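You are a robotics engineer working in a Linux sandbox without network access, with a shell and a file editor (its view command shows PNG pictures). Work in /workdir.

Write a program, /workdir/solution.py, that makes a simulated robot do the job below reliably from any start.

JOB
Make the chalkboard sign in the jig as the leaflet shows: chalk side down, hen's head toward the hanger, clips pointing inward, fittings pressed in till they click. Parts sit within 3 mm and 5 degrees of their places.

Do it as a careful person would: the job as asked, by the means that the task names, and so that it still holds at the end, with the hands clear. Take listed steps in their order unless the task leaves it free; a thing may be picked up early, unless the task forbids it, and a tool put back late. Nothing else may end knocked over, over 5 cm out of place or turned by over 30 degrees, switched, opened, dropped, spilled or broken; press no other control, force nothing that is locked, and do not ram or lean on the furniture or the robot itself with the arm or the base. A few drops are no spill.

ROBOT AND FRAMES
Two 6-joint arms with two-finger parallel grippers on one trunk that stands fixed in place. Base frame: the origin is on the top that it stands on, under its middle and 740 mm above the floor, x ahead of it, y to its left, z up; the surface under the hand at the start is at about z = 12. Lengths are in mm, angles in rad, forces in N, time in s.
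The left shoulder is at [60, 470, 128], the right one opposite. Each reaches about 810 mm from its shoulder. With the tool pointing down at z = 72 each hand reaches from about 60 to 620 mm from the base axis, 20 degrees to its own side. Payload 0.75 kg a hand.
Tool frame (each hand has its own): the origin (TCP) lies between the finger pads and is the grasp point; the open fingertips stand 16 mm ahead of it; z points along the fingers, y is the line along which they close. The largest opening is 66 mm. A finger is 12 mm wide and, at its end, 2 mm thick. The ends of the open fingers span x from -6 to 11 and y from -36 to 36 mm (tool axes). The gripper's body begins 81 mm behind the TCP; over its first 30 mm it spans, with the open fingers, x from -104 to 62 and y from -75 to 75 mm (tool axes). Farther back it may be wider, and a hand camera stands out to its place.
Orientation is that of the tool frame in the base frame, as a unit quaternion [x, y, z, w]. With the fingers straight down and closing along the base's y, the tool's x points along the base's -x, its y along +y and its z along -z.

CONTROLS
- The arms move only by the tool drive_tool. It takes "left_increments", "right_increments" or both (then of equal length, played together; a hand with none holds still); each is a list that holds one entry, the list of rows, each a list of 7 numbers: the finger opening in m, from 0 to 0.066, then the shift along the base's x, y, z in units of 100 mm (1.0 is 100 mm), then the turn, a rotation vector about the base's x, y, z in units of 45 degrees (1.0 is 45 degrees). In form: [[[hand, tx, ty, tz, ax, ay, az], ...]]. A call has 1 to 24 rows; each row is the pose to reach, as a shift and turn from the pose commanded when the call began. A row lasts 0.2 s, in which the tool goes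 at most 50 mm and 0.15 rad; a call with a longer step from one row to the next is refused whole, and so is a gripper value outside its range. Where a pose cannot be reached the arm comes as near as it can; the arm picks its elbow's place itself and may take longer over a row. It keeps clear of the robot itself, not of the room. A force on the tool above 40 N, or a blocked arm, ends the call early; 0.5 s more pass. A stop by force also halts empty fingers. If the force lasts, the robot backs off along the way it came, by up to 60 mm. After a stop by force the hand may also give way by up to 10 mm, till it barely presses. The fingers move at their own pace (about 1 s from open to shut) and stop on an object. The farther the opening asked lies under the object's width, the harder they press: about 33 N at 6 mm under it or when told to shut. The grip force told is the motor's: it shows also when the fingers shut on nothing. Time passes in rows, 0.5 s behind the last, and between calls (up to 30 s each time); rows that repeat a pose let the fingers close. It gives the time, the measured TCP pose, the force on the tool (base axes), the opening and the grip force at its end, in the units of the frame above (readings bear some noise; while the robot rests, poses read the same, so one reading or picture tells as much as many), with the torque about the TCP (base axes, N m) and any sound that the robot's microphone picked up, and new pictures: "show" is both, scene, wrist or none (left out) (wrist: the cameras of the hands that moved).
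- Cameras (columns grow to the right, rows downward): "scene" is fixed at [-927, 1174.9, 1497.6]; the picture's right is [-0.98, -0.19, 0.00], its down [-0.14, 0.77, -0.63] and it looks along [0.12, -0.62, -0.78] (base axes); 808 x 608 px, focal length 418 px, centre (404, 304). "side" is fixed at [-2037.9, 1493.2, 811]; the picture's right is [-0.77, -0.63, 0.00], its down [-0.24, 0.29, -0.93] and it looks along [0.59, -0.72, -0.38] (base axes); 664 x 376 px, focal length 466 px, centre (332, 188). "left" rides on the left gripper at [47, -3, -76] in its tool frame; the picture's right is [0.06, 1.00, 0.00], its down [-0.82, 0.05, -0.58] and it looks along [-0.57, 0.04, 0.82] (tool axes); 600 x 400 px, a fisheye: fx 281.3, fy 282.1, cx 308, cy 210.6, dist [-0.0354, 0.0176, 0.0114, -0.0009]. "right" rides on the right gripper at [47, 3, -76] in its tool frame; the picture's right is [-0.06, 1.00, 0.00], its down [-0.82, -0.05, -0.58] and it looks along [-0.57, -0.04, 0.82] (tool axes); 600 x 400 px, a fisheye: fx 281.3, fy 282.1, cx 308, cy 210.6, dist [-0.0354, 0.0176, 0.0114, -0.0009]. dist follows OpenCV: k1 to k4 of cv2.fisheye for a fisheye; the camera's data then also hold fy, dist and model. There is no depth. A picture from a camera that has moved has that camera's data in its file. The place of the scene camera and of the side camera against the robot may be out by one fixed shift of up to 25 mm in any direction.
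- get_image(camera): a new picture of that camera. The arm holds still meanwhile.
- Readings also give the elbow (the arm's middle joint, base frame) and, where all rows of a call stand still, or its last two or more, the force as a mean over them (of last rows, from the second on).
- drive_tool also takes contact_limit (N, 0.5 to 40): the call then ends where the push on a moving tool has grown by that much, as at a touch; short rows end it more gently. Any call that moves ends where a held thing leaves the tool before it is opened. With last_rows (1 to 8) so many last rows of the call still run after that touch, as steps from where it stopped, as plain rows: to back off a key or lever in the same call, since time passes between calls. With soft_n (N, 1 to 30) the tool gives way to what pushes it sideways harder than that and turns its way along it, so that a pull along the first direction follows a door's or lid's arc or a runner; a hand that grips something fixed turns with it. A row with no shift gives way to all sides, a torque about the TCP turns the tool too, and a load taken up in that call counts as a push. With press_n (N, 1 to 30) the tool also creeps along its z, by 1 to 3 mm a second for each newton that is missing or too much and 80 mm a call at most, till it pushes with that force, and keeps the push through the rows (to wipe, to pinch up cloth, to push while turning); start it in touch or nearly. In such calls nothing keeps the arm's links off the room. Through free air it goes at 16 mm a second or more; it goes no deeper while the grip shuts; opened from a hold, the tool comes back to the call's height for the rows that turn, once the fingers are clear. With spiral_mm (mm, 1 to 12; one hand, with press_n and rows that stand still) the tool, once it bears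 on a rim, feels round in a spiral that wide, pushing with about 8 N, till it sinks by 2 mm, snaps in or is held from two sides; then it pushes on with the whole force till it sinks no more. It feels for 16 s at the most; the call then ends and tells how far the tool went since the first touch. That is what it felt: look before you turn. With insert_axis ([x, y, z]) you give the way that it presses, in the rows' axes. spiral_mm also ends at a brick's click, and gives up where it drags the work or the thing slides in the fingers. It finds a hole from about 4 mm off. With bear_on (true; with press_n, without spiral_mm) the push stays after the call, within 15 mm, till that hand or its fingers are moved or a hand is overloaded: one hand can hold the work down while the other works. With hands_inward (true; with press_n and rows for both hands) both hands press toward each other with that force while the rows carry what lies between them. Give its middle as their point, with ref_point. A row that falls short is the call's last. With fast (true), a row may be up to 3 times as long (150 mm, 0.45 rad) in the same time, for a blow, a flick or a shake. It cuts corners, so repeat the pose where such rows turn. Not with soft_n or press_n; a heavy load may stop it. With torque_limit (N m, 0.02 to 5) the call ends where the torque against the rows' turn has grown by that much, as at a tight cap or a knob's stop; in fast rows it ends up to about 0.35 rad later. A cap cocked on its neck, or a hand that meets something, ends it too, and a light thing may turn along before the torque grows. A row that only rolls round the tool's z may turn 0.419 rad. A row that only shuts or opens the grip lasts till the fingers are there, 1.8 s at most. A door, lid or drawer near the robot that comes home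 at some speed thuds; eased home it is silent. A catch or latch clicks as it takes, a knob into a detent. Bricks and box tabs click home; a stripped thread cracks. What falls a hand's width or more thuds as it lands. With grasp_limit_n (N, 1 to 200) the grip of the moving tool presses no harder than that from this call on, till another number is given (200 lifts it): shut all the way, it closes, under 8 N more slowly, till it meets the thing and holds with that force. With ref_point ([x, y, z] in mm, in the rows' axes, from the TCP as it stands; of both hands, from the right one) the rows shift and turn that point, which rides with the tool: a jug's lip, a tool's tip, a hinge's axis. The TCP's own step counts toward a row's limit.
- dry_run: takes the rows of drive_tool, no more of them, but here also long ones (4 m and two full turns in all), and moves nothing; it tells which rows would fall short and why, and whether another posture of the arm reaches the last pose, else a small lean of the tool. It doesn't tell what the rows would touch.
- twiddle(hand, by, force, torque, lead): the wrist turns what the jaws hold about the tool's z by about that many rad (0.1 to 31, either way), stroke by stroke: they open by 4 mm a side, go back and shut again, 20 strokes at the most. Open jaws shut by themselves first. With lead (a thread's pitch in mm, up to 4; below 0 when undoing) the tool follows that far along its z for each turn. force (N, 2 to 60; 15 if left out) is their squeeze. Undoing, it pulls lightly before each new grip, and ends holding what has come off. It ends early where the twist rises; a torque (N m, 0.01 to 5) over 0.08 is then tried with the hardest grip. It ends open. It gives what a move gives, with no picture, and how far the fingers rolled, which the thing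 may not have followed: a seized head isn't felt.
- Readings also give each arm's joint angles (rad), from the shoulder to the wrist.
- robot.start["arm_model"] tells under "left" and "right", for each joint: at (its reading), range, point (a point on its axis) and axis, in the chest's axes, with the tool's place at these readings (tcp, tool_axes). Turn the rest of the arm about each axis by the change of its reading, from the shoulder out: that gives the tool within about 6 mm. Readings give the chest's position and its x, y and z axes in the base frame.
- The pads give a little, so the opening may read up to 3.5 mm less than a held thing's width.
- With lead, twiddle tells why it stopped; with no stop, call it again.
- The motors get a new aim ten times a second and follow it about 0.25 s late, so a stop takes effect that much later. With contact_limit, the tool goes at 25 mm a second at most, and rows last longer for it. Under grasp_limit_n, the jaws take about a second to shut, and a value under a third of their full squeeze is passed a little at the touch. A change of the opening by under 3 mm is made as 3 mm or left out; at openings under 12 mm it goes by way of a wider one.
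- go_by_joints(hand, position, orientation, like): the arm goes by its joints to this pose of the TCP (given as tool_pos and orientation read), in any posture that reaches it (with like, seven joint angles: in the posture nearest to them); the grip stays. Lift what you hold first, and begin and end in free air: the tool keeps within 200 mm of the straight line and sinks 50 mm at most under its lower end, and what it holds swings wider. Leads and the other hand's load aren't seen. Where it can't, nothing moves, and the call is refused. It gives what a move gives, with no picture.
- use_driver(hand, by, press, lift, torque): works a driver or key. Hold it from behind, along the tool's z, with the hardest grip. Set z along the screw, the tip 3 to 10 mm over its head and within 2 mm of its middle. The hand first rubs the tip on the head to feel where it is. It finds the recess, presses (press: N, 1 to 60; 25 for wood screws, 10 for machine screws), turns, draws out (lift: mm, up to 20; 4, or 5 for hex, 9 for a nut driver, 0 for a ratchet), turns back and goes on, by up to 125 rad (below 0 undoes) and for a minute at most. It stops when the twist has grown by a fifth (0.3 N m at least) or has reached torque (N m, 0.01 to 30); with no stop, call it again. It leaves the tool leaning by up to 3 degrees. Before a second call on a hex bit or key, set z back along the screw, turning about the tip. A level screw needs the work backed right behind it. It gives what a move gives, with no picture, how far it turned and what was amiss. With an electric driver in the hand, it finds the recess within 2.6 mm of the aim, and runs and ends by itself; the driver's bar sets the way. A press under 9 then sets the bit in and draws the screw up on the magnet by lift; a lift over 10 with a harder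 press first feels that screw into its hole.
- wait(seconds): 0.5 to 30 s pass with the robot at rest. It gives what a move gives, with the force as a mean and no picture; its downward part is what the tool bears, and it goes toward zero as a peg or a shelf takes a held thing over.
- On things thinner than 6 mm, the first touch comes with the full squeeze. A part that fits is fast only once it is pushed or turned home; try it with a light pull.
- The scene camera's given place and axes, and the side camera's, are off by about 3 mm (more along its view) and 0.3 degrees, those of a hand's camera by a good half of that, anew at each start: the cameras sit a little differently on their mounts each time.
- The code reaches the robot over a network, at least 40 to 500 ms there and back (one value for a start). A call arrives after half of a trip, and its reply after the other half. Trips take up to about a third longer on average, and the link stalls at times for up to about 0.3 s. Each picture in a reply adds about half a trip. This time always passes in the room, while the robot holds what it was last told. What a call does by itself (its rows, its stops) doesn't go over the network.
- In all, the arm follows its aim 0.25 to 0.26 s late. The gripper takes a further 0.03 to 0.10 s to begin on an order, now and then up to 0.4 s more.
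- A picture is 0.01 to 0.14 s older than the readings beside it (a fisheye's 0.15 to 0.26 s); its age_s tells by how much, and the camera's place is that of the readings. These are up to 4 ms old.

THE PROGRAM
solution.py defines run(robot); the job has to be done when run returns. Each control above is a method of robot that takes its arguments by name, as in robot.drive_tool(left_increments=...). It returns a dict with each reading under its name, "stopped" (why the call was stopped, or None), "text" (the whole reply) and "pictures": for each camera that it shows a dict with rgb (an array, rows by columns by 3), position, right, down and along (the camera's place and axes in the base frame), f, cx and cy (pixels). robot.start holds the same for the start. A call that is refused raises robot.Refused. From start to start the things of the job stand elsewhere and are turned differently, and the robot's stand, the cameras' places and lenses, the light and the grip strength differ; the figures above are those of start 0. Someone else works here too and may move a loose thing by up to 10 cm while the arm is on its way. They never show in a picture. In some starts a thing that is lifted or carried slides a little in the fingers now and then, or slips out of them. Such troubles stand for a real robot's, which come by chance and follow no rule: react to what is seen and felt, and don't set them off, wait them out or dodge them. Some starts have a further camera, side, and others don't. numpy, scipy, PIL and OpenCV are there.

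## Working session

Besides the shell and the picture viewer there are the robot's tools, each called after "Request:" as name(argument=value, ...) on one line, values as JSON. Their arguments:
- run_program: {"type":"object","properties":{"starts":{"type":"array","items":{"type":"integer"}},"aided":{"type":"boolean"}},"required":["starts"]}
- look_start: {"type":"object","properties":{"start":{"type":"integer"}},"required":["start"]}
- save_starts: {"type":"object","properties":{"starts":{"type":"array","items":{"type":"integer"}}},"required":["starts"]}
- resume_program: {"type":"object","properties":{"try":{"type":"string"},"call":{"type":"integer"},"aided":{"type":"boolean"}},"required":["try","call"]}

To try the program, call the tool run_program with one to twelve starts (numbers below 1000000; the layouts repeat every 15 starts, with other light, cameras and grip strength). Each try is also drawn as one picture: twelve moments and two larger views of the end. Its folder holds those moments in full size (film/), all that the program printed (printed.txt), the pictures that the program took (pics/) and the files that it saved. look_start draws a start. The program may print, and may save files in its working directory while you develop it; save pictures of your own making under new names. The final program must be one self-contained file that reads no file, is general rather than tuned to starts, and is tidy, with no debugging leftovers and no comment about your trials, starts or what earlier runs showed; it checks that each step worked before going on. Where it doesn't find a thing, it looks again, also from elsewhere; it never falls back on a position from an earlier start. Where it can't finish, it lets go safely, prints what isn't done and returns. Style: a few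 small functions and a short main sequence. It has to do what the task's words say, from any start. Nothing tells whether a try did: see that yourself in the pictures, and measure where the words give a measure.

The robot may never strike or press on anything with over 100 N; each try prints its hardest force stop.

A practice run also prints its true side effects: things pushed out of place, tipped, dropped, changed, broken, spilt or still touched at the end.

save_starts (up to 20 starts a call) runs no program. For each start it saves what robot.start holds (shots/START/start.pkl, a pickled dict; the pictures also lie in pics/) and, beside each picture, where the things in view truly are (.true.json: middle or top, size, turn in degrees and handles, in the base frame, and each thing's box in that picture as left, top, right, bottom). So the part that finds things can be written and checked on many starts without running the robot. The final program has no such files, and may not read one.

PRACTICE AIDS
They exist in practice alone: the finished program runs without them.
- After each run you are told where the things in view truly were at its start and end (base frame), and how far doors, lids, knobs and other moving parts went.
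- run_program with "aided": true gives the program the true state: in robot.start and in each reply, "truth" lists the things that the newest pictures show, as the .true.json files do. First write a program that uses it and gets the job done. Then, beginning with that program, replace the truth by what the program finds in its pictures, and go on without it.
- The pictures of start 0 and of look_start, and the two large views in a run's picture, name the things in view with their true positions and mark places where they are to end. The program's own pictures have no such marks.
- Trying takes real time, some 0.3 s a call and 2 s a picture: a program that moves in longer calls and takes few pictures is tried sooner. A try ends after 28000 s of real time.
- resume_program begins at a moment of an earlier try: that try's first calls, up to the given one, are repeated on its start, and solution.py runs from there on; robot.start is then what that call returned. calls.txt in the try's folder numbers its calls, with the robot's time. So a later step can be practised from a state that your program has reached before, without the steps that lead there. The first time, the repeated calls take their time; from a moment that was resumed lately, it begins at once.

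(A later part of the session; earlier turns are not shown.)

```bash
cd /workdir && cat src/f_survey.py src/g_fittings.py
```

```text
# ---------------------------------------------------------------- looking round

LEANS = np.array([(0, 0, 0)] + [(lean * np.cos(a), lean * np.sin(a), 0)
                                for lean in (0.3, 0.6) for a in np.arange(8) * 45 * DEG])
ATTITUDES = (pose(turn=LEANS)[:, None] @ spin(Z, np.arange(12) * 30 * DEG) @ DOWN).reshape(-1, 4, 4)
CELL = 4
TABLE = np.dstack(np.meshgrid(np.arange(-100, 780, CELL), np.arange(-900, 940, CELL), 0.0, indexing='ij'))
ON_TABLE = (TABLE[..., 0] > -30) & (TABLE[..., 0] < 700)
UNSEEN = Kind('unseen things', [box((120, 480), (-900, 900), (0, 150)), box((520, 800), (-900, 900), (0, 270))], 'none', 40)


def viewpoints(arm, point, distance, relief):
    """Tool poses from which the hand's camera sees a point past the fingers, and the joint angles there."""
    tools = ATTITUDES.copy()
    tools[:, :3, 3] = point - tools[:, :3, :3] @ (arm.camera[:3, 3] + distance * unit(np.array([-0.25, 0, 1])))
    joints, good = arm.reach(tools)
    good[good] = arm.room(joints[good], relief, arm.width) == 3
    return tools[good], joints[good]


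def look_at(cell, point, earlier=(), near=140, arms=None):
    """A picture of a point from close by, and from another side than the earlier pictures."""
    relief, options = cell.relief(), []
    for arm, distance in product(arms or cell.arms, (near, near + 50, near + 120)):
        for tool, joints in zip(*viewpoints(arm, point, distance, relief)):
            sight = (tool @ arm.camera)[:3, 3] - point
            hidden = relief.over(point + 14 * Z + np.linspace(0.1, 1, 60)[:, None] * sight, 2) < 0
            apart = min([norm(unit(sight) - unit(view.camera[:3, 3] - point)) for view in earlier] + [0.75])
            effort = 0.08 * norm(joints - arm.joints) + 0.3 * any(view.arm is not arm for view in earlier)
            options.append((apart + 0.5 * unit(sight)[2] - distance / 250 - effort - hidden, arm, tool))
    if not options:
        raise Trouble('no camera gets near enough')
    _, arm, tool = max(options, key=lambda option: option[0])
    cell.use(arm).travel(tool)
    return arm.look()


def sweep(cell, arm, height):
    """Pictures of the arm's side of the table from high up."""
    cell.use(arm)
    for radius, roll, bearings in ((260, 0, (-20, 15, 50, 80)), (400, 0, (60, 35, 10, -15)), (340, 150, (0, 35, 70))):
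        for bearing in bearings:
            ahead = pose((60, 470 * arm.side, height)) @ spin(Z, -arm.side * bearing * DEG) @ pose(radius * X)
            arm.travel(ahead @ spin(Z, arm.side * roll * DEG) @ DOWN)
            cell.views.append(arm.look())
    arm.grey = table_grey([view for view in cell.views if view.arm is arm])


def table_grey(views):
    colours = []
    for view in views:
        pixels = view.project(TABLE[::4, ::4])
        colours.append(sample(view.rgb, pixels)[sample(view.free.view(np.uint8), pixels) > 0])
    logs = np.log(np.vstack(colours) + 5)
    for tolerance in 0.2, 0.1, 0.05:
        tint = logs[:, 0] - logs[:, 2]
        logs = logs[abs(tint - np.median(tint)) < tolerance]
    return np.exp(logs.mean(0)) - 5


def sight_jig(view):
    """The jig's pose as one picture has it, and the information on that pose; None if too little of it shows."""
    blocks = np.array([solid.mean(0) for solid in BLOCKS.shape.solids])
    pixels = view.blobs('green', 25)
    if len(pixels) < 5:
        return None
    seen = view.onto(pixels, blocks[0, 2])
    turns = spin(Z, np.arange(-40, 41, 4) * DEG)
    places = np.repeat(turns, len(seen) * len(blocks), 0)
    places[:, :3, 3] = (seen[:, None] - carry(turns, blocks)[:, None]).reshape(-1, 3)
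    distances = norm(seen[:, None] - carry(places, blocks)[:, None], axis=-1)
    best = np.exp(-distances.min(2) ** 2 / 200).sum(1).argmax()
    met = distances[best].min(1) < 18
    if met.sum() < 5:
        return None
    pairs, spread = blocks[distances[best].argmin(1)[met]], np.repeat([30, 0.1], 3)
    step = least_squares(lambda x: np.r_[(view.project(carry(moved(places[best], x), pairs)) - pixels[met]).ravel(),
                                         x / spread], np.zeros(6), loss='soft_l1').x
    place, share, information = fit(BLOCKS, moved(places[best], step), [view], spread)
    return (view, inv(view.camera) @ place, information) if share > 0.4 else None


def sight_fingers(arm, views):
    """Where the camera sits on the hand, from the fingertips in its pictures."""
    tips = Kind('fingertips', list(finger_points(views[0].opening, (-12, 16))), 'finger', 1.5)
    found = []
    for view in views:
        tool = arm.tool(view.joints)
        near_tips = grown(view.cover(finger_points(view.opening, (0, 16)), tool), 14)
        place, share, _ = fit(tips, tool, [view], np.repeat([5, 1e-4], 3), (12, 8, 5, 3, 2), lambda _: near_tips)
        found.append((inv(place) @ view.camera)[:3, 3])
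    return np.median(found, 0)


def calibrate(cell, sightings):
    """Fits the jig's pose and both arms' errors to the sightings of the jig."""
    cameras = [sight_fingers(arm, [view for view in cell.views if view.arm is arm][-7:]) for arm in cell.arms]
    floor = np.diag(np.repeat([0.5, 0.002], 3) ** 2)
    groups = []
    for arm in cell.arms:
        own = [(view.joints, local, np.linalg.cholesky(inv(inv(information) + floor)).T)
               for view, local, information in sightings if view.arm is arm]
        groups.append([np.array(column) for column in zip(*own)])

    def misfit(x):
        cell.jig, out = pose((*x[36:38], 0), x[38] * Z), [x[:36]]
        for arm, errors, camera, (joints, local, weights) in zip(cell.arms, x[:36].reshape(2, 18), cameras, groups):
            arm.set_errors(errors)
            out += [np.einsum('nij,nj->ni', weights, gap(cell.jig, arm.tool(joints) @ arm.camera @ local)).ravel(),
                    (arm.camera[:3, 3] - camera) / 0.2]
        return np.concatenate(out)

    middle = np.median([(view.camera @ local)[:2, 3] for view, local, _ in sightings], 0)
    sol = least_squares(misfit, np.r_[cell.arms[0].errors, cell.arms[1].errors, middle, 0], loss='soft_l1', f_scale=2)
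    misfit(sol.x)
    debug('calibrate', len(sightings), np.sqrt(np.mean(sol.fun[36:] ** 2)), sol.x[36:], cameras, sol.x[:36])
    for view in cell.views:
        view.camera = view.arm.tool(view.joints) @ view.arm.camera


def circle_jig(cell, arm, count, distances):
    """Looks at the jig from postures that differ as much as they can from those used so far."""
    relief = cell.relief()
    aims = carry(cell.jig, box((-40, 40), (-50, 50), [20]))
    tools, joints = (np.concatenate(column) for column in zip(*(
        viewpoints(arm, aim, distance, relief) for aim, distance in product(aims, distances))))
    used, chosen = [view.joints for view in cell.views if view.arm is arm], []
    for _ in range(count):
        chosen.append(norm((joints[:, None] - used) * (2, 2, 2, 2, 2, 0.7), axis=2).min(1).argmax())
        used.append(joints[chosen[-1]])
    for index in sorted(chosen, key=lambda index: joints[index, 5]):
        cell.use(arm).travel(tools[index])
        cell.views.append(arm.look())
    return cell.views[-count:]


def colour_map(views, things, colour, heights):
    """Over the table, at each of some heights: how far the views agree on a colour, and how many saw the spot."""
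    points = np.vstack([TABLE + np.multiply.outer(height, Z) for height in heights])
    total = count = 0
    for view in views:
        votes = view.votes(points, colour, things)
        total, count = total + votes, count + abs(votes)
    return np.split(total / (count + 0.3), len(heights)), np.split(count, len(heights))


def match_plan(kind, maps, heights, turns, zone):
    """How well, and at which pose within a zone, a large thing's sections best match the colour maps."""
    half = int(norm(kind.shape.points, axis=1).max() / CELL) + 5
    around = CELL * np.dstack(np.mgrid[-half:half + 1, -half:half + 1, :1])
    best = -np.inf, None
    for turn in turns:
        score = np.where(zone, 0.0, -9.0)
        for colours, height in zip(maps, heights):
            section = carry(inv(turn), around.reshape(-1, 3) + (0.1, 0.1, height))
            inside = kind.shape.holds(section).reshape(around.shape[:2])
            border = grown(inside, 4) & ~grown(inside, 1)
            kernel = inside / inside.sum() - 0.5 * border / border.sum()
            score += cv2.filter2D(colours, -1, kernel, borderType=cv2.BORDER_CONSTANT) / len(heights)
        if score.max() > best[0]:
            best = score.max(), pose(TABLE.reshape(-1, 3)[score.argmax()]) @ turn
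    return best


def within(point, radius):
    return norm(TABLE[..., :2] - point[:2], axis=2) < radius


def best_views(views, kind, place, count=8):
    """The pictures that show most of a thing."""
    points = carry(place, kind.shape.points)[None]

    def worth(view):
        pixels = view.project(points)
        shown = sample(view.free.view(np.uint8), pixels) * view.unhidden(points, pixels, 5)
        return shown.mean() / norm(points.mean(1) - view.camera[:3, 3]) ** 0.5
    return sorted(views, key=worth)[-count:]


LEVEL = 10, 10, 1e-3, 1e-5, 1e-5, 0.1


def find_large(cell, kind, heights, zone, swing=12, doubt=(0, 0, 0)):
    """Finds a large thing that stands level in a zone; its edges are tried along the way in which it is in doubt."""
    turns = pose(-cell.jig[:3, 3]) @ cell.jig @ spin(Z, np.arange(-swing, swing + 1, 4) * DEG)
    score, guess = match_plan(kind, colour_map(cell.views, cell.things, kind.colour, heights)[0], heights, turns, zone)
    if score < 0.2:
        debug('none', kind.name, score)
        return None
    views, count = best_views(cell.views, kind, guess), int(norm(doubt) / 10)
    place, share, _ = max((fit(kind, guess @ pose(np.multiply(doubt, step / max(count, 1))), views, LEVEL, (8, 5, 3))
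                           for step in range(-count, count + 1)), key=lambda result: result[1])
    debug('large', kind.name, score, share, gap(guess, place)[[0, 1, 5]], inv(cell.jig) @ place)
    cell.things.append(Thing(kind, place))
    return cell.things[-1]


def find_bench(cell):
    """Finds what stands round the jig."""
    cell.things += [Thing(kind, cell.jig) for kind in (PLATE, BLOCKS, NEIGHBOURS)]
    jig = cell.jig[:3, 3]
    tray = find_large(cell, TRAY, [15], within(jig, 600))
    stand = find_large(cell, STAND, [24], within(tray.middle, 300), doubt=30 * X)
    cell.things.append(Thing(BOARD, stand.place @ pose(78 * Z, 90 * DEG * Y)))
    rack = find_large(cell, RACK, [15, 70], within(tray.middle, 450), doubt=20 * Y)
    if rack:
        find_large(cell, POST, [15, 70], within(rack.middle, 250), swing=0)
    find_large(cell, LEAFLET, [3], within(jig, 400) & (TABLE[..., 0] > jig[0]), doubt=100 * Y)


# ---------------------------------------------------------------- finding the small parts

UPS = spin(Y, np.arccos(np.linspace(1, -1, 130))) @ spin(Z, 2.4 * np.arange(130))
ALL_TURNS = (spin(Z, np.arange(20) * 18 * DEG)[:, None] @ UPS).reshape(-1, 4, 4)
SIGHTS = (spin(Y, np.arccos(np.linspace(1, -1, 400))) @ spin(Z, 2.4 * np.arange(400)))[:, 2, :3]
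SLOPES = 12


def spots(cell, kind, views, zone):
    """Where in a zone the views show something of a fitting's colour that isn't known yet, likeliest first."""
    heights = np.array([7, 15, 23, 31, 41, 49])
    points = TABLE + heights[:, None, None, None] * Z
    clear = cell.relief().over(points[..., None, :], 0)
    maps = np.array([cv2.blur(level, (3, 3)) for level in colour_map(views, cell.things, kind.colour, heights)[0]])
    maps *= zone & (clear > 0) & (clear < 22)
    while maps.max() > 0.15:
        spot = points.reshape(-1, 3)[maps.argmax()]
        for _ in range(4):
            blob = np.maximum(maps - maps.max() / 2, 0) * within(spot, kind.shape.radius + 6)
            spot = np.tensordot(blob, points, 3) / blob.sum()
        maps *= ~within(spot, kind.shape.radius + 4) & (maps < maps.max())
        yield spot


@cache
def aspects(kind):
    """For each direction of sight: points on the edges that show, the way across each, and its weight."""
    out = []
    for sight in SIGHTS:
        points, across, outline = kind.shape.edges(kind.shape.middle + 140 * sight)
        along = kind.shape.tangents[norm(kind.shape.points - points[:, None], axis=2).argmin(1)]
        lengths = (norm(np.cross(along, sight), axis=1) * np.where(outline, 1, 0.5)).cumsum()
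        chosen = np.searchsorted(lengths, (np.arange(64) + 0.5) / 64 * lengths[-1])
        out.append((points[chosen], across[chosen], lengths[-1]))
    return [np.array(column) for column in zip(*out)]


def sharp_edges(view, colour):
    """For each slope, a picture of where sharp edges with that slope border on a colour. Soft shadows drop out."""
    rgb = np.sqrt(view.rgb + np.float32(5))
    fine, coarse = ([cv2.Sobel(cv2.GaussianBlur(rgb, (0, 0), blur), -1, *order) for order in ((1, 0), (0, 1))]
                    for blur in (0.8, 3))
    grain = np.median(norm(fine[0], axis=2)[view.free]) + 0.3
    weight = view.free * (0.5 + cv2.dilate(view.colour(colour), np.ones((5, 5))) / 510)
    out = []
    for c, s in ring(0, 0, 1, 0, 2 * SLOPES)[:SLOPES, :2]:
        across, along, soft = (norm(a * x + b * y, axis=2) for (x, y), a, b in ((fine, c, s), (fine, -s, c), (coarse, c, s)))
        out.append(ramp(across - along - soft, 0.5 * grain, 3 * grain) * weight)
    return np.float32(out)


def spread(edges, pixels):
    """Lets each edge count, less and less, up to some pixels away."""
    return np.array([cv2.GaussianBlur(cv2.dilate(layer, np.ones((2 * pixels + 1,) * 2)), (0, 0), 0.5 + pixels / 2)
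                     for layer in edges])


def best_shifts(kind, places, shifts, views, edges):
    """Each pose moved by that shift which lays its edges best on those in the views; best poses first."""
    points, across, lengths = aspects(kind)
    scores, middle = np.zeros((len(places), len(shifts))), places[:, :3, 3].mean(0)
    for view, layers in zip(views, edges):
        aspect = (((inv(places) @ view.camera)[:, :3, 3] - kind.shape.middle) @ SIGHTS.T).argmax(1)
        pixels = view.project(carry(places, points[aspect]))
        normals = view.project(carry(places, points[aspect] + across[aspect])) - pixels
        slopes = np.rint(np.arctan2(normals[..., 1], normals[..., 0]) * SLOPES / np.pi) % SLOPES
        strides = np.array([1, layers.shape[2]])
        cells = np.int32(slopes * layers[0].size + np.rint(pixels) @ strides)
        for number, offset in enumerate(np.int32(np.rint(view.project(middle + shifts) - view.project(middle)) @ strides)):
            scores[:, number] += (layers.take(cells + offset, mode='clip').mean(1) - 0.3) * lengths[aspect]
    order = np.argsort(-scores.max(1))
    return (pose(shifts[scores.argmax(1)]) @ places)[order], scores.max(1)[order]


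def recognise(kind, point, views, reach=7.5):
    """The pose of a fitting near a point, in whatever way it lies, and the share of its edges that the views bear out."""
    random, centring = np.random.default_rng(0), pose(-np.median(kind.shape.points, 0))
    edges = [sharp_edges(view, kind.colour) for view in views]
    steps = np.arange(-reach, reach + 1, 3)
    places, scores = best_shifts(kind, pose(point) @ ALL_TURNS @ centring, box(steps, steps, steps[abs(steps) < 0.7 * reach]),
                                 views, [spread(layers, 2) for layers in edges])
    for keep, turn, pixels in (200, 0.12, 2), (120, 0.1, 1), (60, 0.06, 1), (30, 0.04, 0):
        tries = places[:keep, None] @ inv(centring) @ pose(turn=turn * random.normal(size=(keep, 24, 3))) @ centring
        steps = np.array([-1, 0, 1]) * (0.5 + 0.4 * pixels)
        places, scores = best_shifts(kind, np.vstack([places[:keep], *tries]), box(steps, steps, steps),
                                     views, [spread(layers, pixels) for layers in edges])
        distinct = np.sort(np.unique(np.rint(places[:, :2, :3] / (3 * turn)), axis=0, return_index=True)[1])
        places = places[distinct][carry(places[distinct], kind.shape.points[::9])[..., 2].min(1) > -5]
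    fits = [fit(kind, place, views, np.repeat([3, 0.2], 3), (3, 2, 2)) for place in places[:8]]
    return max(fits, key=lambda result: result[1])[:2]


def find_fittings(cell, kind, count, views, zone):
    """Finds up to so many fittings of a kind that aren't known yet."""
    found = []
    for spot in islice(spots(cell, kind, views, zone), count + 6):
        nearest = best_views(views, kind, pose(spot), 3)
        place, share = recognise(kind, spot, nearest)
        if share < 0.5:
            place, share = recognise(kind, spot, nearest, 15)
        debug('spot', kind.name, spot, place, share)
        if share > 0.25 and all(norm(gap(place, other)[:3]) > 10 for _, other in found):
            found.append((share, place))
        if sum(share > 0.5 for share, _ in found) == count:
            break
    return [Thing(kind, place) for _, place in sorted(found, key=lambda item: -item[0])[:count]]


def find_hole(view, point, reach=4):
    """The place of a hole in a rail's top near a point, and how clearly it shows."""
    steps = np.arange(-reach - 6, reach + 6.1, 0.25)
    points = point + np.dstack(np.meshgrid(steps, steps, 0))
    pixels = view.project(points)
    shown = sample(view.free.view(np.uint8), pixels) * view.unhidden(points, pixels, 5)
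    light = np.log(sample(view.rgb, pixels)[..., 0] + 10)
    radii = np.hypot(*np.mgrid[-6:6.1:0.25, -6:6.1:0.25])
    means, shares = [], []
    for part in radii < 3.2, (radii > 3.6) & (radii < 5.5):
        kernel = np.float32(part / part.sum())
        shares.append(cv2.matchTemplate(shown, kernel, cv2.TM_CCORR))
        means.append(cv2.matchTemplate(light * shown, kernel, cv2.TM_CCORR) / np.maximum(shares[-1], 0.01))
    contrast = (means[1] - means[0]) * (np.min(shares, 0) > 0.6)
    return points[24:-24, 24:-24].reshape(-1, 3)[contrast.argmax()], contrast.max()


def hanger_holes(rail, views):
    """How clearly a rail shows the two holes for the hanger."""
    holes = carry(rail.place, box((-21, 21), [-5.4], [22]))
    return np.median([find_hole(view, hole)[1] for view in best_views(views, rail.kind, rail.place, 3) for hole in holes])
```

```bash
cd /workdir && cat src/h_grips.py src/i_handling.py; cat solution.py; cat dev/harness.py dev/build.py
```

```text
# ---------------------------------------------------------------- ways to hold a part

def rail_pinches():
    for along, tilt, side in product(range(-50, 51, 25), range(-40, 41, 5), (1, -1)):
        yield (along, 0, 13), side * Y, -Z, tilt, (0, 7), 37.8, abs(along) / 150


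def fitting_pinches(middle, axis, width, cost):
    for tilt, side, aside, depth in product(range(0, 360, 5), (1, -1), (-2, 0, 2), (0.5, 2, 3.5, 5)):
        yield middle, side * axis, -Z, tilt, (aside, depth), width, cost + abs(aside) / 10 + (5 - depth) ** 2 / 12


def board_pinches():
    for along, tilt, end, side in product(range(-40, 41, 20), range(-50, 51, 10), (1, -1), (1, -1)):
        yield (along, -102 * end, 0), side * Z, end * Y, tilt, (0, 20), 4, abs(along) / 150 + abs(tilt) / 100


PINCHES = {LONG_RAIL: [rail_pinches()], SHORT_RAIL: [rail_pinches()], HANGER_RAIL: [rail_pinches()], BOARD: [board_pinches()],
           JOINER: [fitting_pinches(5.5 * Z, X, 38, 0), fitting_pinches(5.5 * Z, Y, 13, 0.3)],
           CLIP: [fitting_pinches(6.5 * Z, X, 14, 0), fitting_pinches(8.5 * Z, Y, 16, 0)],
           HANGER: [fitting_pinches(5.5 * Z, X, 54, 0), *(fitting_pinches((x, 0, 5.5), Y, 12, 0.6) for x in (21, -21))]}
SLACK = 9


@cache
def grips(kind):
    """The tool's poses on a part, the part's width at each, and what speaks against each."""
    out = []
    for middle, axis, ahead, tilt, (aside, depth), width, cost in chain(*PINCHES[kind]):
        tool = pose(middle)
        tool[:3, :3] = np.c_[np.cross(axis, ahead), axis, ahead]
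        tool = tool @ spin(Y, tilt * DEG) @ pose((aside, 0, depth) - FINGERTIP)
        fingers = finger_points(width + 5, np.arange(17, -8, -3)).reshape(-1, 3)
        if not kind.shape.holds(carry(tool, np.vstack([fingers + X, fingers - X]))).any():
            out.append((tool, width, cost))
    return [np.array(column) for column in zip(*out)]


def awkwardness(arm, kind, place, relief):
    """For each grip, how hard it is to take or to leave a part at a place; infinite where it can't be done."""
    tools, widths, _ = grips(kind)
    tools = place @ tools
    cost = np.where(tools[:, 2, 2] < -0.45, 1 + tools[:, 2, 2], np.inf)
    for width, poses in product(np.unique(widths), (tools, tools @ pose(-30 * Z), pose(25 * Z) @ tools)):
        chosen = np.flatnonzero(np.isfinite(cost) & (widths == width))
        joints, good = arm.reach(poses[chosen])
        cost[chosen[~good]] = np.inf
        room = arm.room(joints[good], relief, min(66, width + SLACK))
        cost[chosen[good]] += np.array([np.inf, 0.5, 0.1, 0])[room] + 0.1 * ramp(joints[good, 2], 1, 0.66)
    return cost


RESTS = {JOINER: [(0 * X, 0.2), (90 * X, 0), (-90 * X, 0)], HANGER: [(0 * X, 0.2), (90 * X, 0), (-90 * X, 0)],
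         CLIP: [(90 * Y, 0), (-90 * Y, 0), (90 * X, 0.2)]}


def resting_places(cell, thing, relief):
    """Poses on the bare table in which a part can be left to be gripped anew, and what speaks against each."""
    free = cv2.distanceTransform(np.uint8((relief.over(TABLE[:, :, None], 0) == 0) & ON_TABLE), cv2.DIST_L2, 5) * CELL
    radii = np.array([norm(TABLE - arm.shoulder[:3, 3] * (1, 1, 0), axis=2) for arm in cell.arms])
    roomy = np.minimum(free, 75) - 0.5 * np.maximum(0, 150 - norm(TABLE, axis=2))
    out = []
    for merit in roomy - 0.5 * radii.max(0), *(roomy - 0.2 * abs(radii - 330) - 0.05 * abs(TABLE[..., 1])):
        spot = TABLE.reshape(-1, 3)[np.where((free > 40) & (TABLE[..., 0] < cell.jig[0, 3]), merit, -np.inf).argmax()]
        for (tilt, cost), turn in product(RESTS.get(thing.kind, [(0 * X, 0)]), range(0, 360, 30)):
            place = pose(spot, turn * DEG * Z) @ pose(turn=tilt * DEG)
            points = carry(place, thing.kind.shape.points)
            lift = -points[:, 2].min() * Z
            if relief.over(points + lift + 8 * Z, 2) > 0:
                out.append((pose(lift) @ place, cost))
    return out


def plan(cell, thing, goals):
    """The arm, the grip and the target of the first move on the easiest way that brings a part to one of its goals."""
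    relief, grip_costs = cell.relief(thing), np.tile(grips(thing.kind)[2], 2) + 1.5

    def costs(place):
        return np.concatenate([awkwardness(arm, thing.kind, place, relief) for arm in cell.arms])

    start, targets = costs(thing.place) + grip_costs, list(goals)
    onward = np.array([costs(goal) for goal in goals])
    if (start + onward).min() > 4:
        places, risks = zip(*resting_places(cell, thing, relief))
        there, last = np.array([costs(place) for place in places]), onward
        for _ in range(3):
            onward = np.vstack([last, there + (risks + (there + grip_costs + onward.min(0)).min(1))[:, None]])
        targets += places
    target, side, grip = np.unravel_index((start + onward).argmin(), (len(targets), 2, len(start) // 2))
    debug('plan', thing.kind.name, (start + onward).min(), start.min(), target, len(goals), side, grips(thing.kind)[1][grip], grips(thing.kind)[2][grip], 'lean', [np.degrees(np.arccos(-(p @ grips(thing.kind)[0][grip])[2, 2])) for p in (thing.place, targets[target])], targets[target])
    if np.isinf((start + onward).min()):
        raise Trouble(f'no way to grip the {thing.kind.name}')
    return cell.arms[side], grip, targets[target], target < len(goals)


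# ---------------------------------------------------------------- picking up and putting down

def examine(cell, thing):
    """Looks closely at a fitting from two sides and corrects its pose."""
    views = []
    for _ in range(2):
        views.append(look_at(cell, thing.middle, views))
    place, share = recognise(thing.kind, thing.middle, views)
    debug('examine', thing.kind.name, place, share, view=views, things=[Thing(thing.kind, place)])
    if share < 0.3:
        raise Trouble(f'the {thing.kind.name} is not where it was')
    thing.place = place


def take(cell, arm, thing, grip):
    """Grips a part and lifts it."""
    tool, width = (column[grip] for column in grips(thing.kind)[:2])
    arm.opening = min(66, width + 30)
    cell.use(arm).travel(thing.place @ tool @ pose(-30 * Z))
    view = arm.look()
    place, share, _ = fit(thing.kind, thing.place, [view], np.array([3, 3, 0.3, 0.005, 0.005, 0.05]))
    debug('take', gap(thing.place, place), share, view=view, things=[Thing(thing.kind, place)])
    if share < 0.25:
        raise Trouble(f'the {thing.kind.name} is not where it was')
    thing.place = place
    arm.opening = min(66, width + SLACK)
    arm.settle(place @ tool @ pose(-16 * Z), within=1.5)
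    arm.settle(place @ tool, 4)
    arm.grip(0)
    debug('gripped', arm.width, arm.read('gripper_force'), gap(arm.tool(), place @ tool))
    arm.load, arm.hold = thing, inv(arm.tool()) @ place
    arm.glide(pose(25 * Z) @ arm.tool(), 6)


def check_hold(arm):
    """Measures how the part sits between the fingers; gives the picture."""
    view, tool = arm.look(), arm.tool()
    place, share, _ = fit(arm.load.kind, tool @ arm.hold, [view], np.repeat([1, 0.03], 3))
    debug('hold', gap(arm.hold, inv(tool) @ place) / np.repeat([1, DEG], 3), share, view=view, things=[Thing(arm.load.kind, place)])
    arm.hold, arm.load.place = inv(tool) @ place, place
    view.expect([arm.load])
    return view


def let_go(arm):
    arm.load.place = arm.tool() @ arm.hold
    arm.grip(min(66, arm.width + SLACK))
    arm.load = None
    arm.glide(arm.tool() @ pose(-30 * Z), 6)


def carry_to(arm, place):
    """The tool's pose that puts the held part at a place."""
    return place @ inv(arm.hold)


def set_down(arm, place):
    arm.settle(carry_to(arm, pose(4 * Z) @ place), 6, 1.5)
    arm.push(carry_to(arm, place), 2)
    arm.relax()
    let_go(arm)


def fetch(cell, thing, goals):
    """Brings a part over one of its goals, setting it down and gripping it anew on the way if need be."""
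    for _ in range(5):
        if thing.kind in FITTINGS:
            examine(cell, thing)
        arm, grip, target, last = plan(cell, thing, goals)
        take(cell, arm, thing, grip)
        arm.travel(carry_to(arm, pose(35 * Z) @ target))
        view = check_hold(arm)
        if last:
            return arm, target, view
        set_down(arm, target)
    raise Trouble(f'no fit grip on the {thing.kind.name}')


def lay_rail(cell, arm, seat, _):
    outward = 0 if arm.load.kind is LONG_RAIL else -5 * Y
    for offset, stride, slack in (26 * Z + outward, 12, 1.5), (15 * Z + outward, 4, 1), (14 * Z, 2, 0.8), (4 * Z, 3, 0.6):
        arm.settle(carry_to(arm, seat @ pose(offset)), stride, slack)
    arm.push(carry_to(arm, seat), 8)
    debug('laid', gap(seat, arm.tool() @ arm.hold), arm.read('contact_force'))
    arm.relax()
    let_go(arm)


FITTINGS = {JOINER: box((-12, 12), [0], [0]), CLIP: np.zeros((1, 3)), HANGER: box((-21, 21), [0], [0])}


def over_holes(kind, seat, view):
    """The pose of a fitting that suits its holes as a picture shows them."""
    pins = carry(seat, FITTINGS[kind])
    holes, contrasts = map(np.array, zip(*(find_hole(view, pin) for pin in pins)))
    debug('holes', *(holes - pins), contrasts)
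    seen = contrasts > 0.35
    if not seen.any():
        return seat
    turn = np.cross(unit(pins[-1] - pins[0]), unit(holes[-1] - holes[0])) * seen.all()
    return moved(seat, np.r_[(holes - pins)[seen].mean(0), 0.7 * turn])


def plug(cell, arm, seat, view):
    """Feeds a fitting's pins into their holes and presses it home."""
    rep = lambda n: debug(n, gap(seat, arm.tool() @ arm.hold) / np.repeat([1, DEG], 3), arm.read('contact_force'), arm.width)
    aim = over_holes(arm.load.kind, seat, view)
    arm.settle(carry_to(arm, pose(13 * Z) @ aim), 6, 0.5)
    rep('above')
    for height, force in (7, 1), (3, 2):
        arm.push(carry_to(arm, pose(height * Z) @ aim), force)
        rep(force)
    cell.heard = ''
    aim[:3, :3] = seat[:3, :3]
    for force in 8, 18, 27, 33:
        arm.push(carry_to(arm, aim), force)
        rep(force)
        if 'heard' in cell.heard:
            break
    arm.relax()
    let_go(arm)


import sys; sys.path.insert(0,'/workdir/dev')
from harness import *
def run(robot):
    r=Rec(robot); D=r.debug; cell,_=restore('/workdir/runs/008_start1/e.pkl',r)
    S=[t for t in cell.things if t.kind is SHORT_RAIL]
    for v in cell.views: v.expect(cell.things)
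    h=[hanger_holes(t,cell.views) for t in S]; D(h); S[np.argmax(h)].kind=HANGER_RAIL
    for kind in LONG_RAIL,HANGER_RAIL,SHORT_RAIL,JOINER:
        seats=[cell.jig@x for x in SEATS[kind]]
        for t in [t for t in cell.things if t.kind is kind]:
            arm,target,v=fetch(cell,t,seats+[x@spin(Z,np.pi) for x in seats if kind is JOINER]); (plug if kind is JOINER else lay_rail)(cell,arm,target,v)
            t.place=target; seats=[x for x in seats if norm(gap(x,target)[:3])>1]; dump('n%d'%r.n,cell)
import sys, pickle, time, json, glob, os, copy
sys.path.insert(0,'/workdir/dev')
import numpy as np, cv2
cv2.setNumThreads(1)
import main as M
from main import *
np.set_printoptions(linewidth=220,suppress=True,precision=2)
PLAIN=('stops so far','left_','right_','chest','time','left joints','right joints')
def fmt(a):
    if isinstance(a,np.ndarray) and a.shape==(4,4): return '<%s %s>'%(a[:3,3].round(1),np.degrees(Rotation.from_matrix(a[:3,:3]).as_euler('ZYX')).round(1))
    if isinstance(a,(float,np.floating)): return '%.2f'%a
    if isinstance(a,(list,tuple)): return '('+' '.join(map(fmt,a))+')'
    return str(a)
class Rec:
    def __init__(s,robot):
        import warnings; warnings.simplefilter('ignore')
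        s.r=robot; s.start=robot.start; s.Refused=robot.Refused; s.n=0; s.f=open('log.pkl','wb'); s.t=open('dbg.txt','w'); s.t0=time.time(); s.last=robot.start
        M.debug=s.debug
    def debug(s,*a,view=None,things=()):
        for v in ([] if view is None else view if isinstance(view,list) else [view]):
            os.makedirs('dbg',exist_ok=True); save('dbg/%04d_%s.png'%(v.n,a[0]),draw(v,things,z=1.5))
            pickle.dump((v.arm.name,v.arm.errors,v.arm.grey,{k:x for k,x in v.__getstate__().items() if k!='arm'},list(things)),open('dbg/%04d_%s.pkl'%(v.n,a[0]),'wb'))
        s.t.write('[%d %.0fs/%.0f] '%(s.n,time.time()-s.t0,time.process_time())+' '.join(map(fmt,a))+'\n'); s.t.flush()
    def __getattr__(s,name):
        def call(**kw):
            s.n+=1
            r=getattr(s.r,name)(**kw)
            if 'time' in r: s.last=r
            rec={k:v for k,v in r.items() if k!='pictures'}; rec['call']=(name,kw); rec['n']=s.n
            pickle.dump(rec,s.f); s.f.flush()
            odd=[l for l in r['text'].split('\n') if not l.startswith(PLAIN)]
            if odd and name!='get_image': s.debug('NOTE',' | '.join(odd))
            if name=='get_image':
                for p in r['pictures'].values(): p['n']=s.n
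            return r
        return call
_vi=M.View.__init__
def _init(self,arm,picture): _vi(self,arm,picture); self.raw=cv2.imencode('.png',picture['rgb'])[1]; self.n=picture.get('n')
M.View.__init__=_init
M.View.__getstate__=lambda v:{k:getattr(v,k) for k in('arm','opening','joints','camera','raw','n')}
M.Lens.__getstate__=lambda v:{}
M.Cell.__getstate__=lambda c:{**c.__dict__,'robot':None,'readings':{k:v for k,v in c.readings.items() if k!='pictures'}}
def _kind(name): return next(v for v in vars(M).values() if isinstance(v,M.Kind) and v.name==name)
M.Kind.__reduce__=lambda k:(_kind,(k.name,))
PIC=dict(f=281.3,fy=282.1,cx=308.0,cy=210.6,dist=np.array([-0.0354,0.0176,0.0114,-0.0009]),rgb=np.zeros((400,600,3),np.uint8))
LENS=None
def revive(v):
    a=v.arm; cam=v.camera; T=a.shoulder@frames(v.joints)[-1]@a.mount; key=a.name+'_gripper_width'; w=a.cell.readings[key]; a.cell.readings[key]=v.opening
    _vi(v,a,dict(rgb=cv2.imdecode(v.raw,-1),position=T[:3,3],right=T[:3,0],down=T[:3,1],along=T[:3,2])); a.cell.readings[key]=w; v.camera=cam; return v
def dump(name,cell,**extra): pickle.dump((cell,extra),open(name+'.pkl','wb'))
def restore(path,robot=None,views=True):
    global LENS
    cell,extra=pickle.load(open(path,'rb')); LENS=LENS or M.Lens(PIC)
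    for a in cell.arms: a.lens=LENS; a.__dict__.setdefault('strain',0)
    if views:
        for v in cell.views: revive(v)
        for a in cell.arms:
            if not hasattr(a,'grey'): a.grey=table_grey([v for v in cell.views if v.arm is a])
    if robot: cell.robot=robot; cell.readings=robot.start
    return cell,extra
def startno(): return int(os.getcwd().split('start')[-1].split('_')[0])
def truth(s):
    th={}
    for f in glob.glob(f'/workdir/shots/{s%15}/pics/*.true.json'):
        for t in json.load(open(f))['things']: th[(t['name'],tuple(t['centre']))]=t
    return list(th.values())
def trueJ(s): return np.array({0:(350,130,0),6:(350,130,0),3:(300,30,0),14:(300,30,0),8:(300,180,0)}.get(s%15,(350,30,0)),float)
def save(f,im): cv2.imwrite(f,np.ascontiguousarray(im[...,::-1]) if im.ndim==3 else im)
def grid(ims,c):
    ims=list(ims)+[np.zeros_like(ims[0])]*(-len(ims)%c); return np.vstack([np.hstack(ims[i:i+c]) for i in range(0,len(ims),c)])
def draw(v,things=(),z=1,at=None,half=50,gamma=.8,outline=False):
    A=np.array([[z,0,z/2-.5],[0,z,z/2-.5]],float); size=(int(600*z),int(400*z))
    if at is not None: c=v.project(at); A[:,2]=z*(half-c); size=(int(2*half*z),)*2
    im=cv2.warpAffine(cv2.imdecode(v.raw,-1),A,size,flags=cv2.INTER_CUBIC); im=(255*(im/255)**gamma).astype(np.uint8)
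    for t in things:
        P,_,o=t.kind.shape.edges((inv(t.place)@v.camera)[:3,3])
        for u,oo in zip(v.project(carry(t.place,P))*z+A[:,2],o):
            if oo or not outline: cv2.circle(im,(int(round(u[0])),int(round(u[1]))),0 if z<3 else 1,(0,255,255) if oo else (255,0,255),-1)
    return im
def furnish(cell,s):
    J=cell.jig; W=J@inv(pose(trueJ(s))); L=[t for t in truth(s) if t['name']=='leaflet' and abs(t['centre'][1])<400]
    cell.things=cell.things[:3]+[Thing(PLATE,J),Thing(BLOCKS,J),Thing(TRAY,J@pose((-40,-315,0))),Thing(STAND,J@pose((125,-315,0))),Thing(BOARD,J@pose((125,-315,78),Y*np.pi/2)),Thing(RACK,J@pose((-45,-625,0))),Thing(POST,J@pose((75,-680,0)))]
    if L: cell.things.append(Thing(LEAFLET,W@pose((*L[0]['centre'][:2],0),Z*(L[0]['yaw']+90)*DEG)@pose(-96.5*X)))
    else: cell.things+=[Thing(LEAFLET,J@pose((150,y,0))) for y in(-100,55)]
    cell.things+=[Thing(LEAFLET,J@pose((120,y,0))) for y in(-800,785)]
    return W
def loud(): M.debug=lambda *a:print('  ',*map(fmt,a))

def now(r,name=''):
    return [(t['name'],t['centre'],t['yaw'],t.get('tilt',0)) for t in r.get('truth',[]) if name in t['name']]
def logs(*spec):
    out=[]
    for f,n in spec:
        h=open(f'/workdir/runs/{f}/log.pkl','rb')
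        while 1:
            try: r=pickle.load(h)
            except Exception: break
            if r['n']<=n: out.append(r)
    return out
def told(r,h): return pose(r[h+'_tool_pos'],Rotation.from_quat(r[h+'_orientation']).as_rotvec())
import glob,re,sys
src=''.join(open(f).read() for f in sorted(glob.glob('/workdir/src/*.py'))).rstrip()+'\n'
open('/workdir/dev/main.py','w').write(src+"\n\ndef debug(*a, **k):\n    pass\n")
```

```bash
cd /workdir && ls runs/020_start1 runs/020_start1/dbg runs/020_start1/film start0/pics; cat runs/020_start1/dbg.txt | tail -110; cat dev/mont.py
```

```text
runs/020_start1:
calls.txt
dbg
dbg.txt
film
film.png
log.pkl
n132.pkl
n163.pkl
n196.pkl
n223.pkl
n254.pkl
n35.pkl
n67.pkl
n93.pkl
pics
printed.txt
solution.py

runs/020_start1/dbg:
0004_take.pkl
0004_take.png
0011_hold.pkl
0011_hold.png
0037_take.pkl
0037_take.png
0047_hold.pkl
0047_hold.png
0069_take.pkl
0069_take.png
0080_hold.pkl
0080_hold.png
0096_take.pkl
0096_take.png
0105_hold.pkl
0105_hold.png
0136_examine.pkl
0136_examine.png
0138_examine.pkl
0138_examine.png
0140_take.pkl
0140_take.png
0147_hold.pkl
0147_hold.png
0166_examine.pkl
0166_examine.png
0168_examine.pkl
0168_examine.png
0170_take.pkl
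0170_take.png
0180_hold.pkl
0180_hold.png
0198_examine.pkl
0198_examine.png
0200_examine.pkl
0200_examine.png
0204_take.pkl
0204_take.png
0213_hold.pkl
0213_hold.png
0228_examine.pkl
0228_examine.png
0230_examine.pkl
0230_examine.png
0232_take.pkl
0232_take.png
0240_hold.pkl
0240_hold.png

runs/020_start1/film:
00_148s.png
01_165s.png
02_196s.png
03_221s.png
04_246s.png
05_292s.png
06_327s.png
07_387s.png
08_433s.png
09_481s.png
10_565s.png
11_612s.png

start0/pics:
000_left.json
000_left.png
000_right.json
000_right.png
000_scene.json
000_scene.png
000_side.json
000_side.png
[0 2s/3] (0.02 0.11)
[0 2s/3] plan long rail 1.70 1.60 0 2 0 37.80 0.00 lean (0.00 0.00) <[264.8  31.6  12. ] [-89.6   0.    0. ]>
[4 17s/3] take [-0.43 -1.07 -0.04 -0.   -0.   -0.  ] 0.73
[5 18s/3] settle 0 [-0.24 -0.06 -0.04] [-0.3  -0.02  0.04]
[6 21s/3] settle 0 [-0.12 -0.34 -0.56] [0.03 0.15 0.05]
[7 22s/3] gripped 37.60 28.00 [-0.   -0.33 -0.15  0.    0.    0.  ]
[11 38s/4] hold [0.11 0.5  0.54 0.76 0.2  0.02] 0.87
[18 48s/4] settle 5 [-0.05 -0.31  0.63] [ 0.02  0.13 -0.26]
[20 52s/4] settle 1 [-0.16  0.69  0.74] [0.02 0.12 0.23]
[24 57s/4] settle 3 [-0.52 -0.5  -0.38] [-0.03 -0.29 -0.41]
[31 70s/4] settle 5 [-0.17  0.2  -0.07] [-0.14  0.11  0.08]
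[32 73s/4] laid [ 0.08  2.01 -0.48 -0.   -0.   -0.  ] (2.70 -6.40 14.20)
[35 78s/4] plan long rail 1.74 1.60 0 1 0 37.80 0.00 lean (10.00 10.00) <[436.2  32.9  12. ] [90.4  0.   0. ]>
[37 84s/4] take [ 0.64  0.94  0.07 -0.   -0.   -0.  ] 0.83
[39 86s/4] settle 1 [ 0.37 -0.17 -0.1 ] [0.06 0.11 0.38]
[42 89s/4] settle 2 [ 0.14 -0.62  0.64] [-0.19  0.06  0.05]
[43 91s/4] gripped 37.60 27.50 [ 0.24 -0.31  0.54 -0.   -0.    0.  ]
[47 107s/4] hold [-0.48 -0.45  0.94  0.8  -0.    0.04] 0.70
[51 113s/4] settle 3 [ 0.73  0.36 -0.49] [ 0.08 -0.36  0.47]
[53 116s/4] settle 1 [-0.46 -0.61 -0.35] [ 0.12  0.15 -0.22]
[56 120s/4] settle 2 [ 0.34  0.61 -0.63] [0.39 0.11 0.19]
[63 131s/4] settle 5 [ 0.24 -0.38  3.05] [-0.04  0.31 -0.07]
[64 134s/4] laid [ 0.07  1.09 -0.14  0.   -0.    0.  ] (2.70 -2.40 10.00)
[67 141s/4] plan hanger rail 1.70 1.60 0 1 0 37.80 0.00 lean (0.00 0.00) <[349.6 147.9  12. ] [-179.6    0.     0. ]>
[69 146s/5] take [ 0.51 -0.43 -0.08  0.   -0.   -0.  ] 0.70
[71 148s/5] settle 1 [ 0.75  1.27 -0.02] [0.11 0.38 0.55]
[74 151s/5] settle 2 [-0.14  0.39  0.03] [-0.17 -0.13  0.23]
[75 153s/5] gripped 37.40 28.20 [-0.44  0.29 -0.07 -0.   -0.    0.  ]
[80 173s/5] hold [ 0.1  -0.02  0.57  0.13 -0.07  0.02] 0.73
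[81 175s/5] settle 0 [ 0.67 -0.19 -0.68] [-0.11  0.1  -0.  ]
[83 178s/5] settle 1 [-0.01 -0.36 -0.42] [0.35 0.22 0.12]
[87 184s/5] settle 3 [-0.55  0.6  -0.16] [ 0.01 -0.12  0.01]
[89 188s/5] settle 1 [ 0.47 -0.38 -0.06] [ 0.02 -0.25  0.13]
[90 191s/5] laid [-0.39 -0.21 -0.56  0.   -0.   -0.  ] (0.10 1.00 13.80)
[93 196s/5] plan short rail 2.28 1.60 0 1 0 37.80 0.00 lean (35.00 35.00) <[351.4 -83.5  12. ] [0.4 0.  0. ]>
[96 206s/5] take [-0.28 -0.09 -0.07 -0.    0.   -0.  ] 0.75
[97 207s/5] settle 0 [-0.62 -0.54  0.83] [-0.26 -0.12 -0.22]
[99 209s/5] settle 1 [0.49 0.16 0.33] [0.06 0.35 0.12]
[100 210s/5] gripped 37.40 28.80 [0.79 0.46 0.42 0.   0.01 0.  ]
[105 231s/5] hold [-0.37  1.02  1.02  0.22  0.35  0.09] 0.75
[107 233s/6] settle 1 [-0.22 -0.29  1.11] [-0.38  0.21 -0.27]
[114 243s/6] settle 5 [-0.95  0.61 -9.24] [ 0.06  0.02 -0.12]
[121 255s/6] settle 5 [ 0.26  0.84 -4.34] [0.06 0.08 0.25]
[128 266s/6] settle 5 [ 0.97 -0.25 -0.43] [-0.06 -0.04 -0.14]
[129 268s/6] laid [-1.64 -0.27 -1.04  0.    0.   -0.  ] (-2.20 12.70 8.50)
[138 297s/9] examine joiner <[ 437.6 -445.7    9.9] [174.9   0.6  -0.6]> 0.65
[138 298s/11] plan joiner 2.49 1.80 3 8 1 38 0.19 lean (0.82 0.00) <[267.4 -82.4  34. ] [-44.6   0.    0. ]>
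[140 307s/12] take [-0.06 -0.14 -0.17 -0.    0.   -0.01] 0.65
[141 308s/12] settle 0 [ 1.4  -0.04 -0.47] [-0.17 -0.27 -0.11]
[142 310s/12] settle 0 [0.39 0.46 0.2 ] [ 0.01 -0.11  0.09]
[143 312s/12] gripped 37.00 27.60 [ 0.6   0.43  0.61  0.   -0.   -0.  ]
[147 327s/12] hold [ 0.2  -1.25  0.96 -0.06 -0.12 -0.36] 0.64
[147 327s/12] holes [-2.5 -0.5  0. ] [-2.25  0.5   0.  ] [0.18 0.69]
[154 337s/12] settle 5 [0.48 0.12 0.61] [-0.11 -0.01 -0.2 ]
[154 337s/12] above [-2.72  0.41 12.39  0.11  0.01  0.2 ] (5.90 11.20 -0.40) 37.00
[155 339s/12] 1 [-2.79 -0.18  8.89  0.15 -0.1  -0.06] (0.90 2.00 4.50) 37.00
[156 342s/12] 2 [-2.61 -0.15  8.12  0.6  -0.28 -0.07] (0.20 1.50 14.20) 37.00
[157 346s/12] 8 [-2.22  0.25  7.94  0.95 -0.51  0.04] (0.70 1.60 20.40) 37.00
[158 350s/12] 18 [-1.26  1.08  7.04  1.04 -0.72  0.04] (-2.80 -5.50 23.30) 37.00
[159 352s/12] 27 [-2.44 -0.39 -3.11 -0.01 -0.05  0.17] (5.10 8.30 25.00) 36.80
[160 357s/12] 33 [-2.45 -0.55 -3.1   0.1  -0.01  0.02] (3.90 9.00 31.50) 36.80
[168 378s/14] examine joiner <[ 604.  -334.5    9. ] [88.3  2.3 -6. ]> 0.67
[168 379s/14] plan joiner 2.23 1.51 1 6 1 38 0.19 lean (6.38 0.00) <[435.4 -81.1  34. ] [45.4  0.   0. ]>
[170 384s/14] take [ 0.   -0.01 -0.03  0.    0.   -0.  ] 0.65
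[172 386s/14] settle 1 [-0.25  0.22 -0.37] [-0.28  0.25 -0.52]
[176 390s/14] settle 3 [0.07 0.94 0.12] [ 0.13 -0.32  0.22]
[177 392s/14] gripped 37.10 27.80 [-0.23  0.94  0.12  0.   -0.01  0.  ]
[180 402s/15] hold [-0.43 -1.18  0.41 -0.81  0.43  0.77] 0.69
[180 402s/15] holes [-1.   -0.25  0.  ] [0.5  2.25 0.  ] [0.92 0.78]
[187 414s/15] settle 5 [0.91 0.43 0.32] [ 0.5  -0.56  0.21]
[187 414s/15] above [-1.33  0.42 12.69 -0.5   0.56  0.81] (-9.00 -8.90 -2.80) 37.10
[188 416s/15] 1 [ 0.87  2.46 11.46 -0.03 -0.12  1.06] (3.00 1.70 3.10) 37.10
[189 419s/15] 2 [ 1.11  2.52  8.49  0.18 -0.2   1.05] (6.50 5.70 9.90) 37.00
[190 423s/15] 8 [ 1.58  2.84  7.44  0.49 -0.68  0.43] (7.10 5.70 16.80) 37.00
[191 426s/15] 18 [ 1.62  2.7   7.27  0.7  -0.77  0.27] (0.50 0.40 23.80) 37.00
[192 430s/15] 27 [ 1.96  0.06 -2.83 -0.03 -0.12 -0.21] (0.40 -0.20 21.40) 37.00
[193 433s/15] 33 [ 1.76 -0.24 -2.83 -0.03 -0.12 -0.21] (-2.00 -2.80 25.40) 37.00
[200 453s/17] examine joiner <[185.  -18.6   9.3] [-18.2  -0.3  -1.3]> 0.63
[200 453s/17] plan joiner 2.19 1.50 0 4 0 38 0.19 lean (1.32 0.00) <[433.7 146.9  34. ] [-44.6   0.    0. ]>
[204 468s/17] take [ 0.43 -1.79 -0.13 -0.    0.    0.  ] 0.70
[205 469s/17] settle 0 [-1.1   0.04 -0.71] [0.14 0.18 0.22]
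[209 474s/17] settle 3 [ 0.25 -0.41 -0.1 ] [ 0.12  0.02 -0.34]
[210 475s/17] gripped 37.00 27.60 [ 0.24 -0.11 -0.41  0.    0.   -0.01]
[213 485s/18] hold [-0.3   0.17  0.36 -0.12  0.53  0.28] 0.48
[213 485s/18] holes [-0.25 -0.25  0.  ] [0.5 1.  0. ] [1.26 1.34]
[216 490s/18] settle 2 [ 0.14 -0.27 -0.29] [0.2  0.01 0.15]
[216 490s/18] above [-0.01  0.58 13.29 -0.2  -0.    2.25] (1.90 -2.30 1.30) 37.00
[217 492s/18] 1 [ 0.64  0.46  9.87 -0.25 -0.15  2.25] (0.20 0.30 2.00) 37.00
[218 495s/18] 2 [-0.27 -0.    5.45 -0.41 -0.36  2.14] (2.40 -1.70 4.00) 37.00
[219 498s/18] 8 [-1.16 -0.48 -0.91 -0.12  0.06  0.35] (3.80 -4.60 8.90) 37.00
[220 502s/18] NOTE heard: snap
[220 502s/18] 18 [-0.8  -0.3  -2.22 -0.18 -0.09  0.24] (6.30 -6.40 17.80) 37.00
[230 532s/20] examine joiner <[ 431.6 -223.     9.7] [158.2   0.1   0.3]> 0.63
[230 532s/20] plan joiner 3.00 2.04 1 2 1 13 0.69 lean (30.13 30.00) <[265.7 145.6  34. ] [-134.6    0.     0. ]>
[232 538s/20] take [ 0.15 -0.19 -0.13  0.    0.   -0.  ] 0.74
[234 541s/20] settle 1 [0.54 0.85 1.23] [ 0.29 -0.11  0.31]
[236 543s/20] settle 1 [-0.49 -0.7   0.1 ] [-0.25  0.18 -0.19]
[237 545s/20] gripped 12.40 27.80 [-0.49 -0.7   0.2  -0.    0.   -0.  ]
[240 555s/20] hold [-1.1   0.22  0.28  0.1  -0.   -0.01] 0.67
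[240 555s/20] holes [-4. -4.  0.] [-4. -4.  0.] [0. 0.]
[246 563s/20] settle 5 [0.48 0.22 0.02] [ 0.07 -0.03  0.22]
[246 563s/20] above [-0.47 -0.26 12.97 -0.07  0.03 -0.22] (-2.30 -12.50 -1.40) 12.40
[247 566s/20] 1 [-0.89  1.23 12.45  0.21 -0.01  0.19] (-0.30 3.60 3.80) 12.40
[248 569s/20] 2 [-1.19  0.95  7.87  0.34 -0.1   0.35] (0.00 6.80 5.80) 12.40
[249 574s/20] 8 [ 0.8  -0.5  -0.73 -0.05  0.2  -0.15] (-0.70 -3.20 5.10) 12.40
[250 578s/20] 18 [ 0.68 -0.86 -1.4   0.21  0.31 -0.3 ] (2.60 5.70 16.00) 12.40
[251 583s/20] NOTE heard: snap
[251 583s/20] 27 [ 0.26 -1.07 -2.31  0.14  0.4  -0.19] (2.80 7.70 22.60) 12.40
import sys
from PIL import Image, ImageDraw
def mont(files,out,cols=3,scale=1.0,rot=180,crop=None):
    ims=[]
    for f in files:
        im=Image.open(f).convert('RGB')
        if crop: im=im.crop(crop)
        im=im.rotate(rot); im=im.resize((int(im.width*scale),int(im.height*scale)),Image.BICUBIC)
        ImageDraw.Draw(im).text((3,3),f.split('/')[-1],fill=(255,255,0)); ims.append(im)
    w,h=ims[0].size; rows=(len(ims)+cols-1)//cols
    M=Image.new('RGB',(w*cols,h*rows))
    for i,im in enumerate(ims): M.paste(im,((i%cols)*w,(i//cols)*h))
    M.save(out)
if __name__=='__main__':
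    import argparse
    p=argparse.ArgumentParser(); p.add_argument('f',nargs='+'); p.add_argument('-o',default='v/a.png'); p.add_argument('-c',type=int,default=3); p.add_argument('-s',type=float,default=1); p.add_argument('-r',type=int,default=180); p.add_argument('-k',default=None)
    a=p.parse_args(); mont(a.f,a.o,a.c,a.s,a.r,tuple(map(int,a.k.split(','))) if a.k else None)
```

View /workdir/start0/pics/000_right.png

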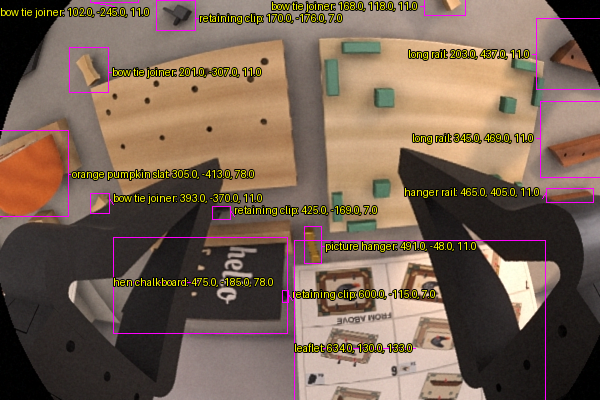

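```bash
cd /workdir && rm -f v/a.png; python3 dev/mont.py runs/020_start1/dbg/{0147,0180,0213,0240}_hold.png -c 2 -s 1.5 -r 0 -k 250,80,700,400
```

```text
(no output)
```

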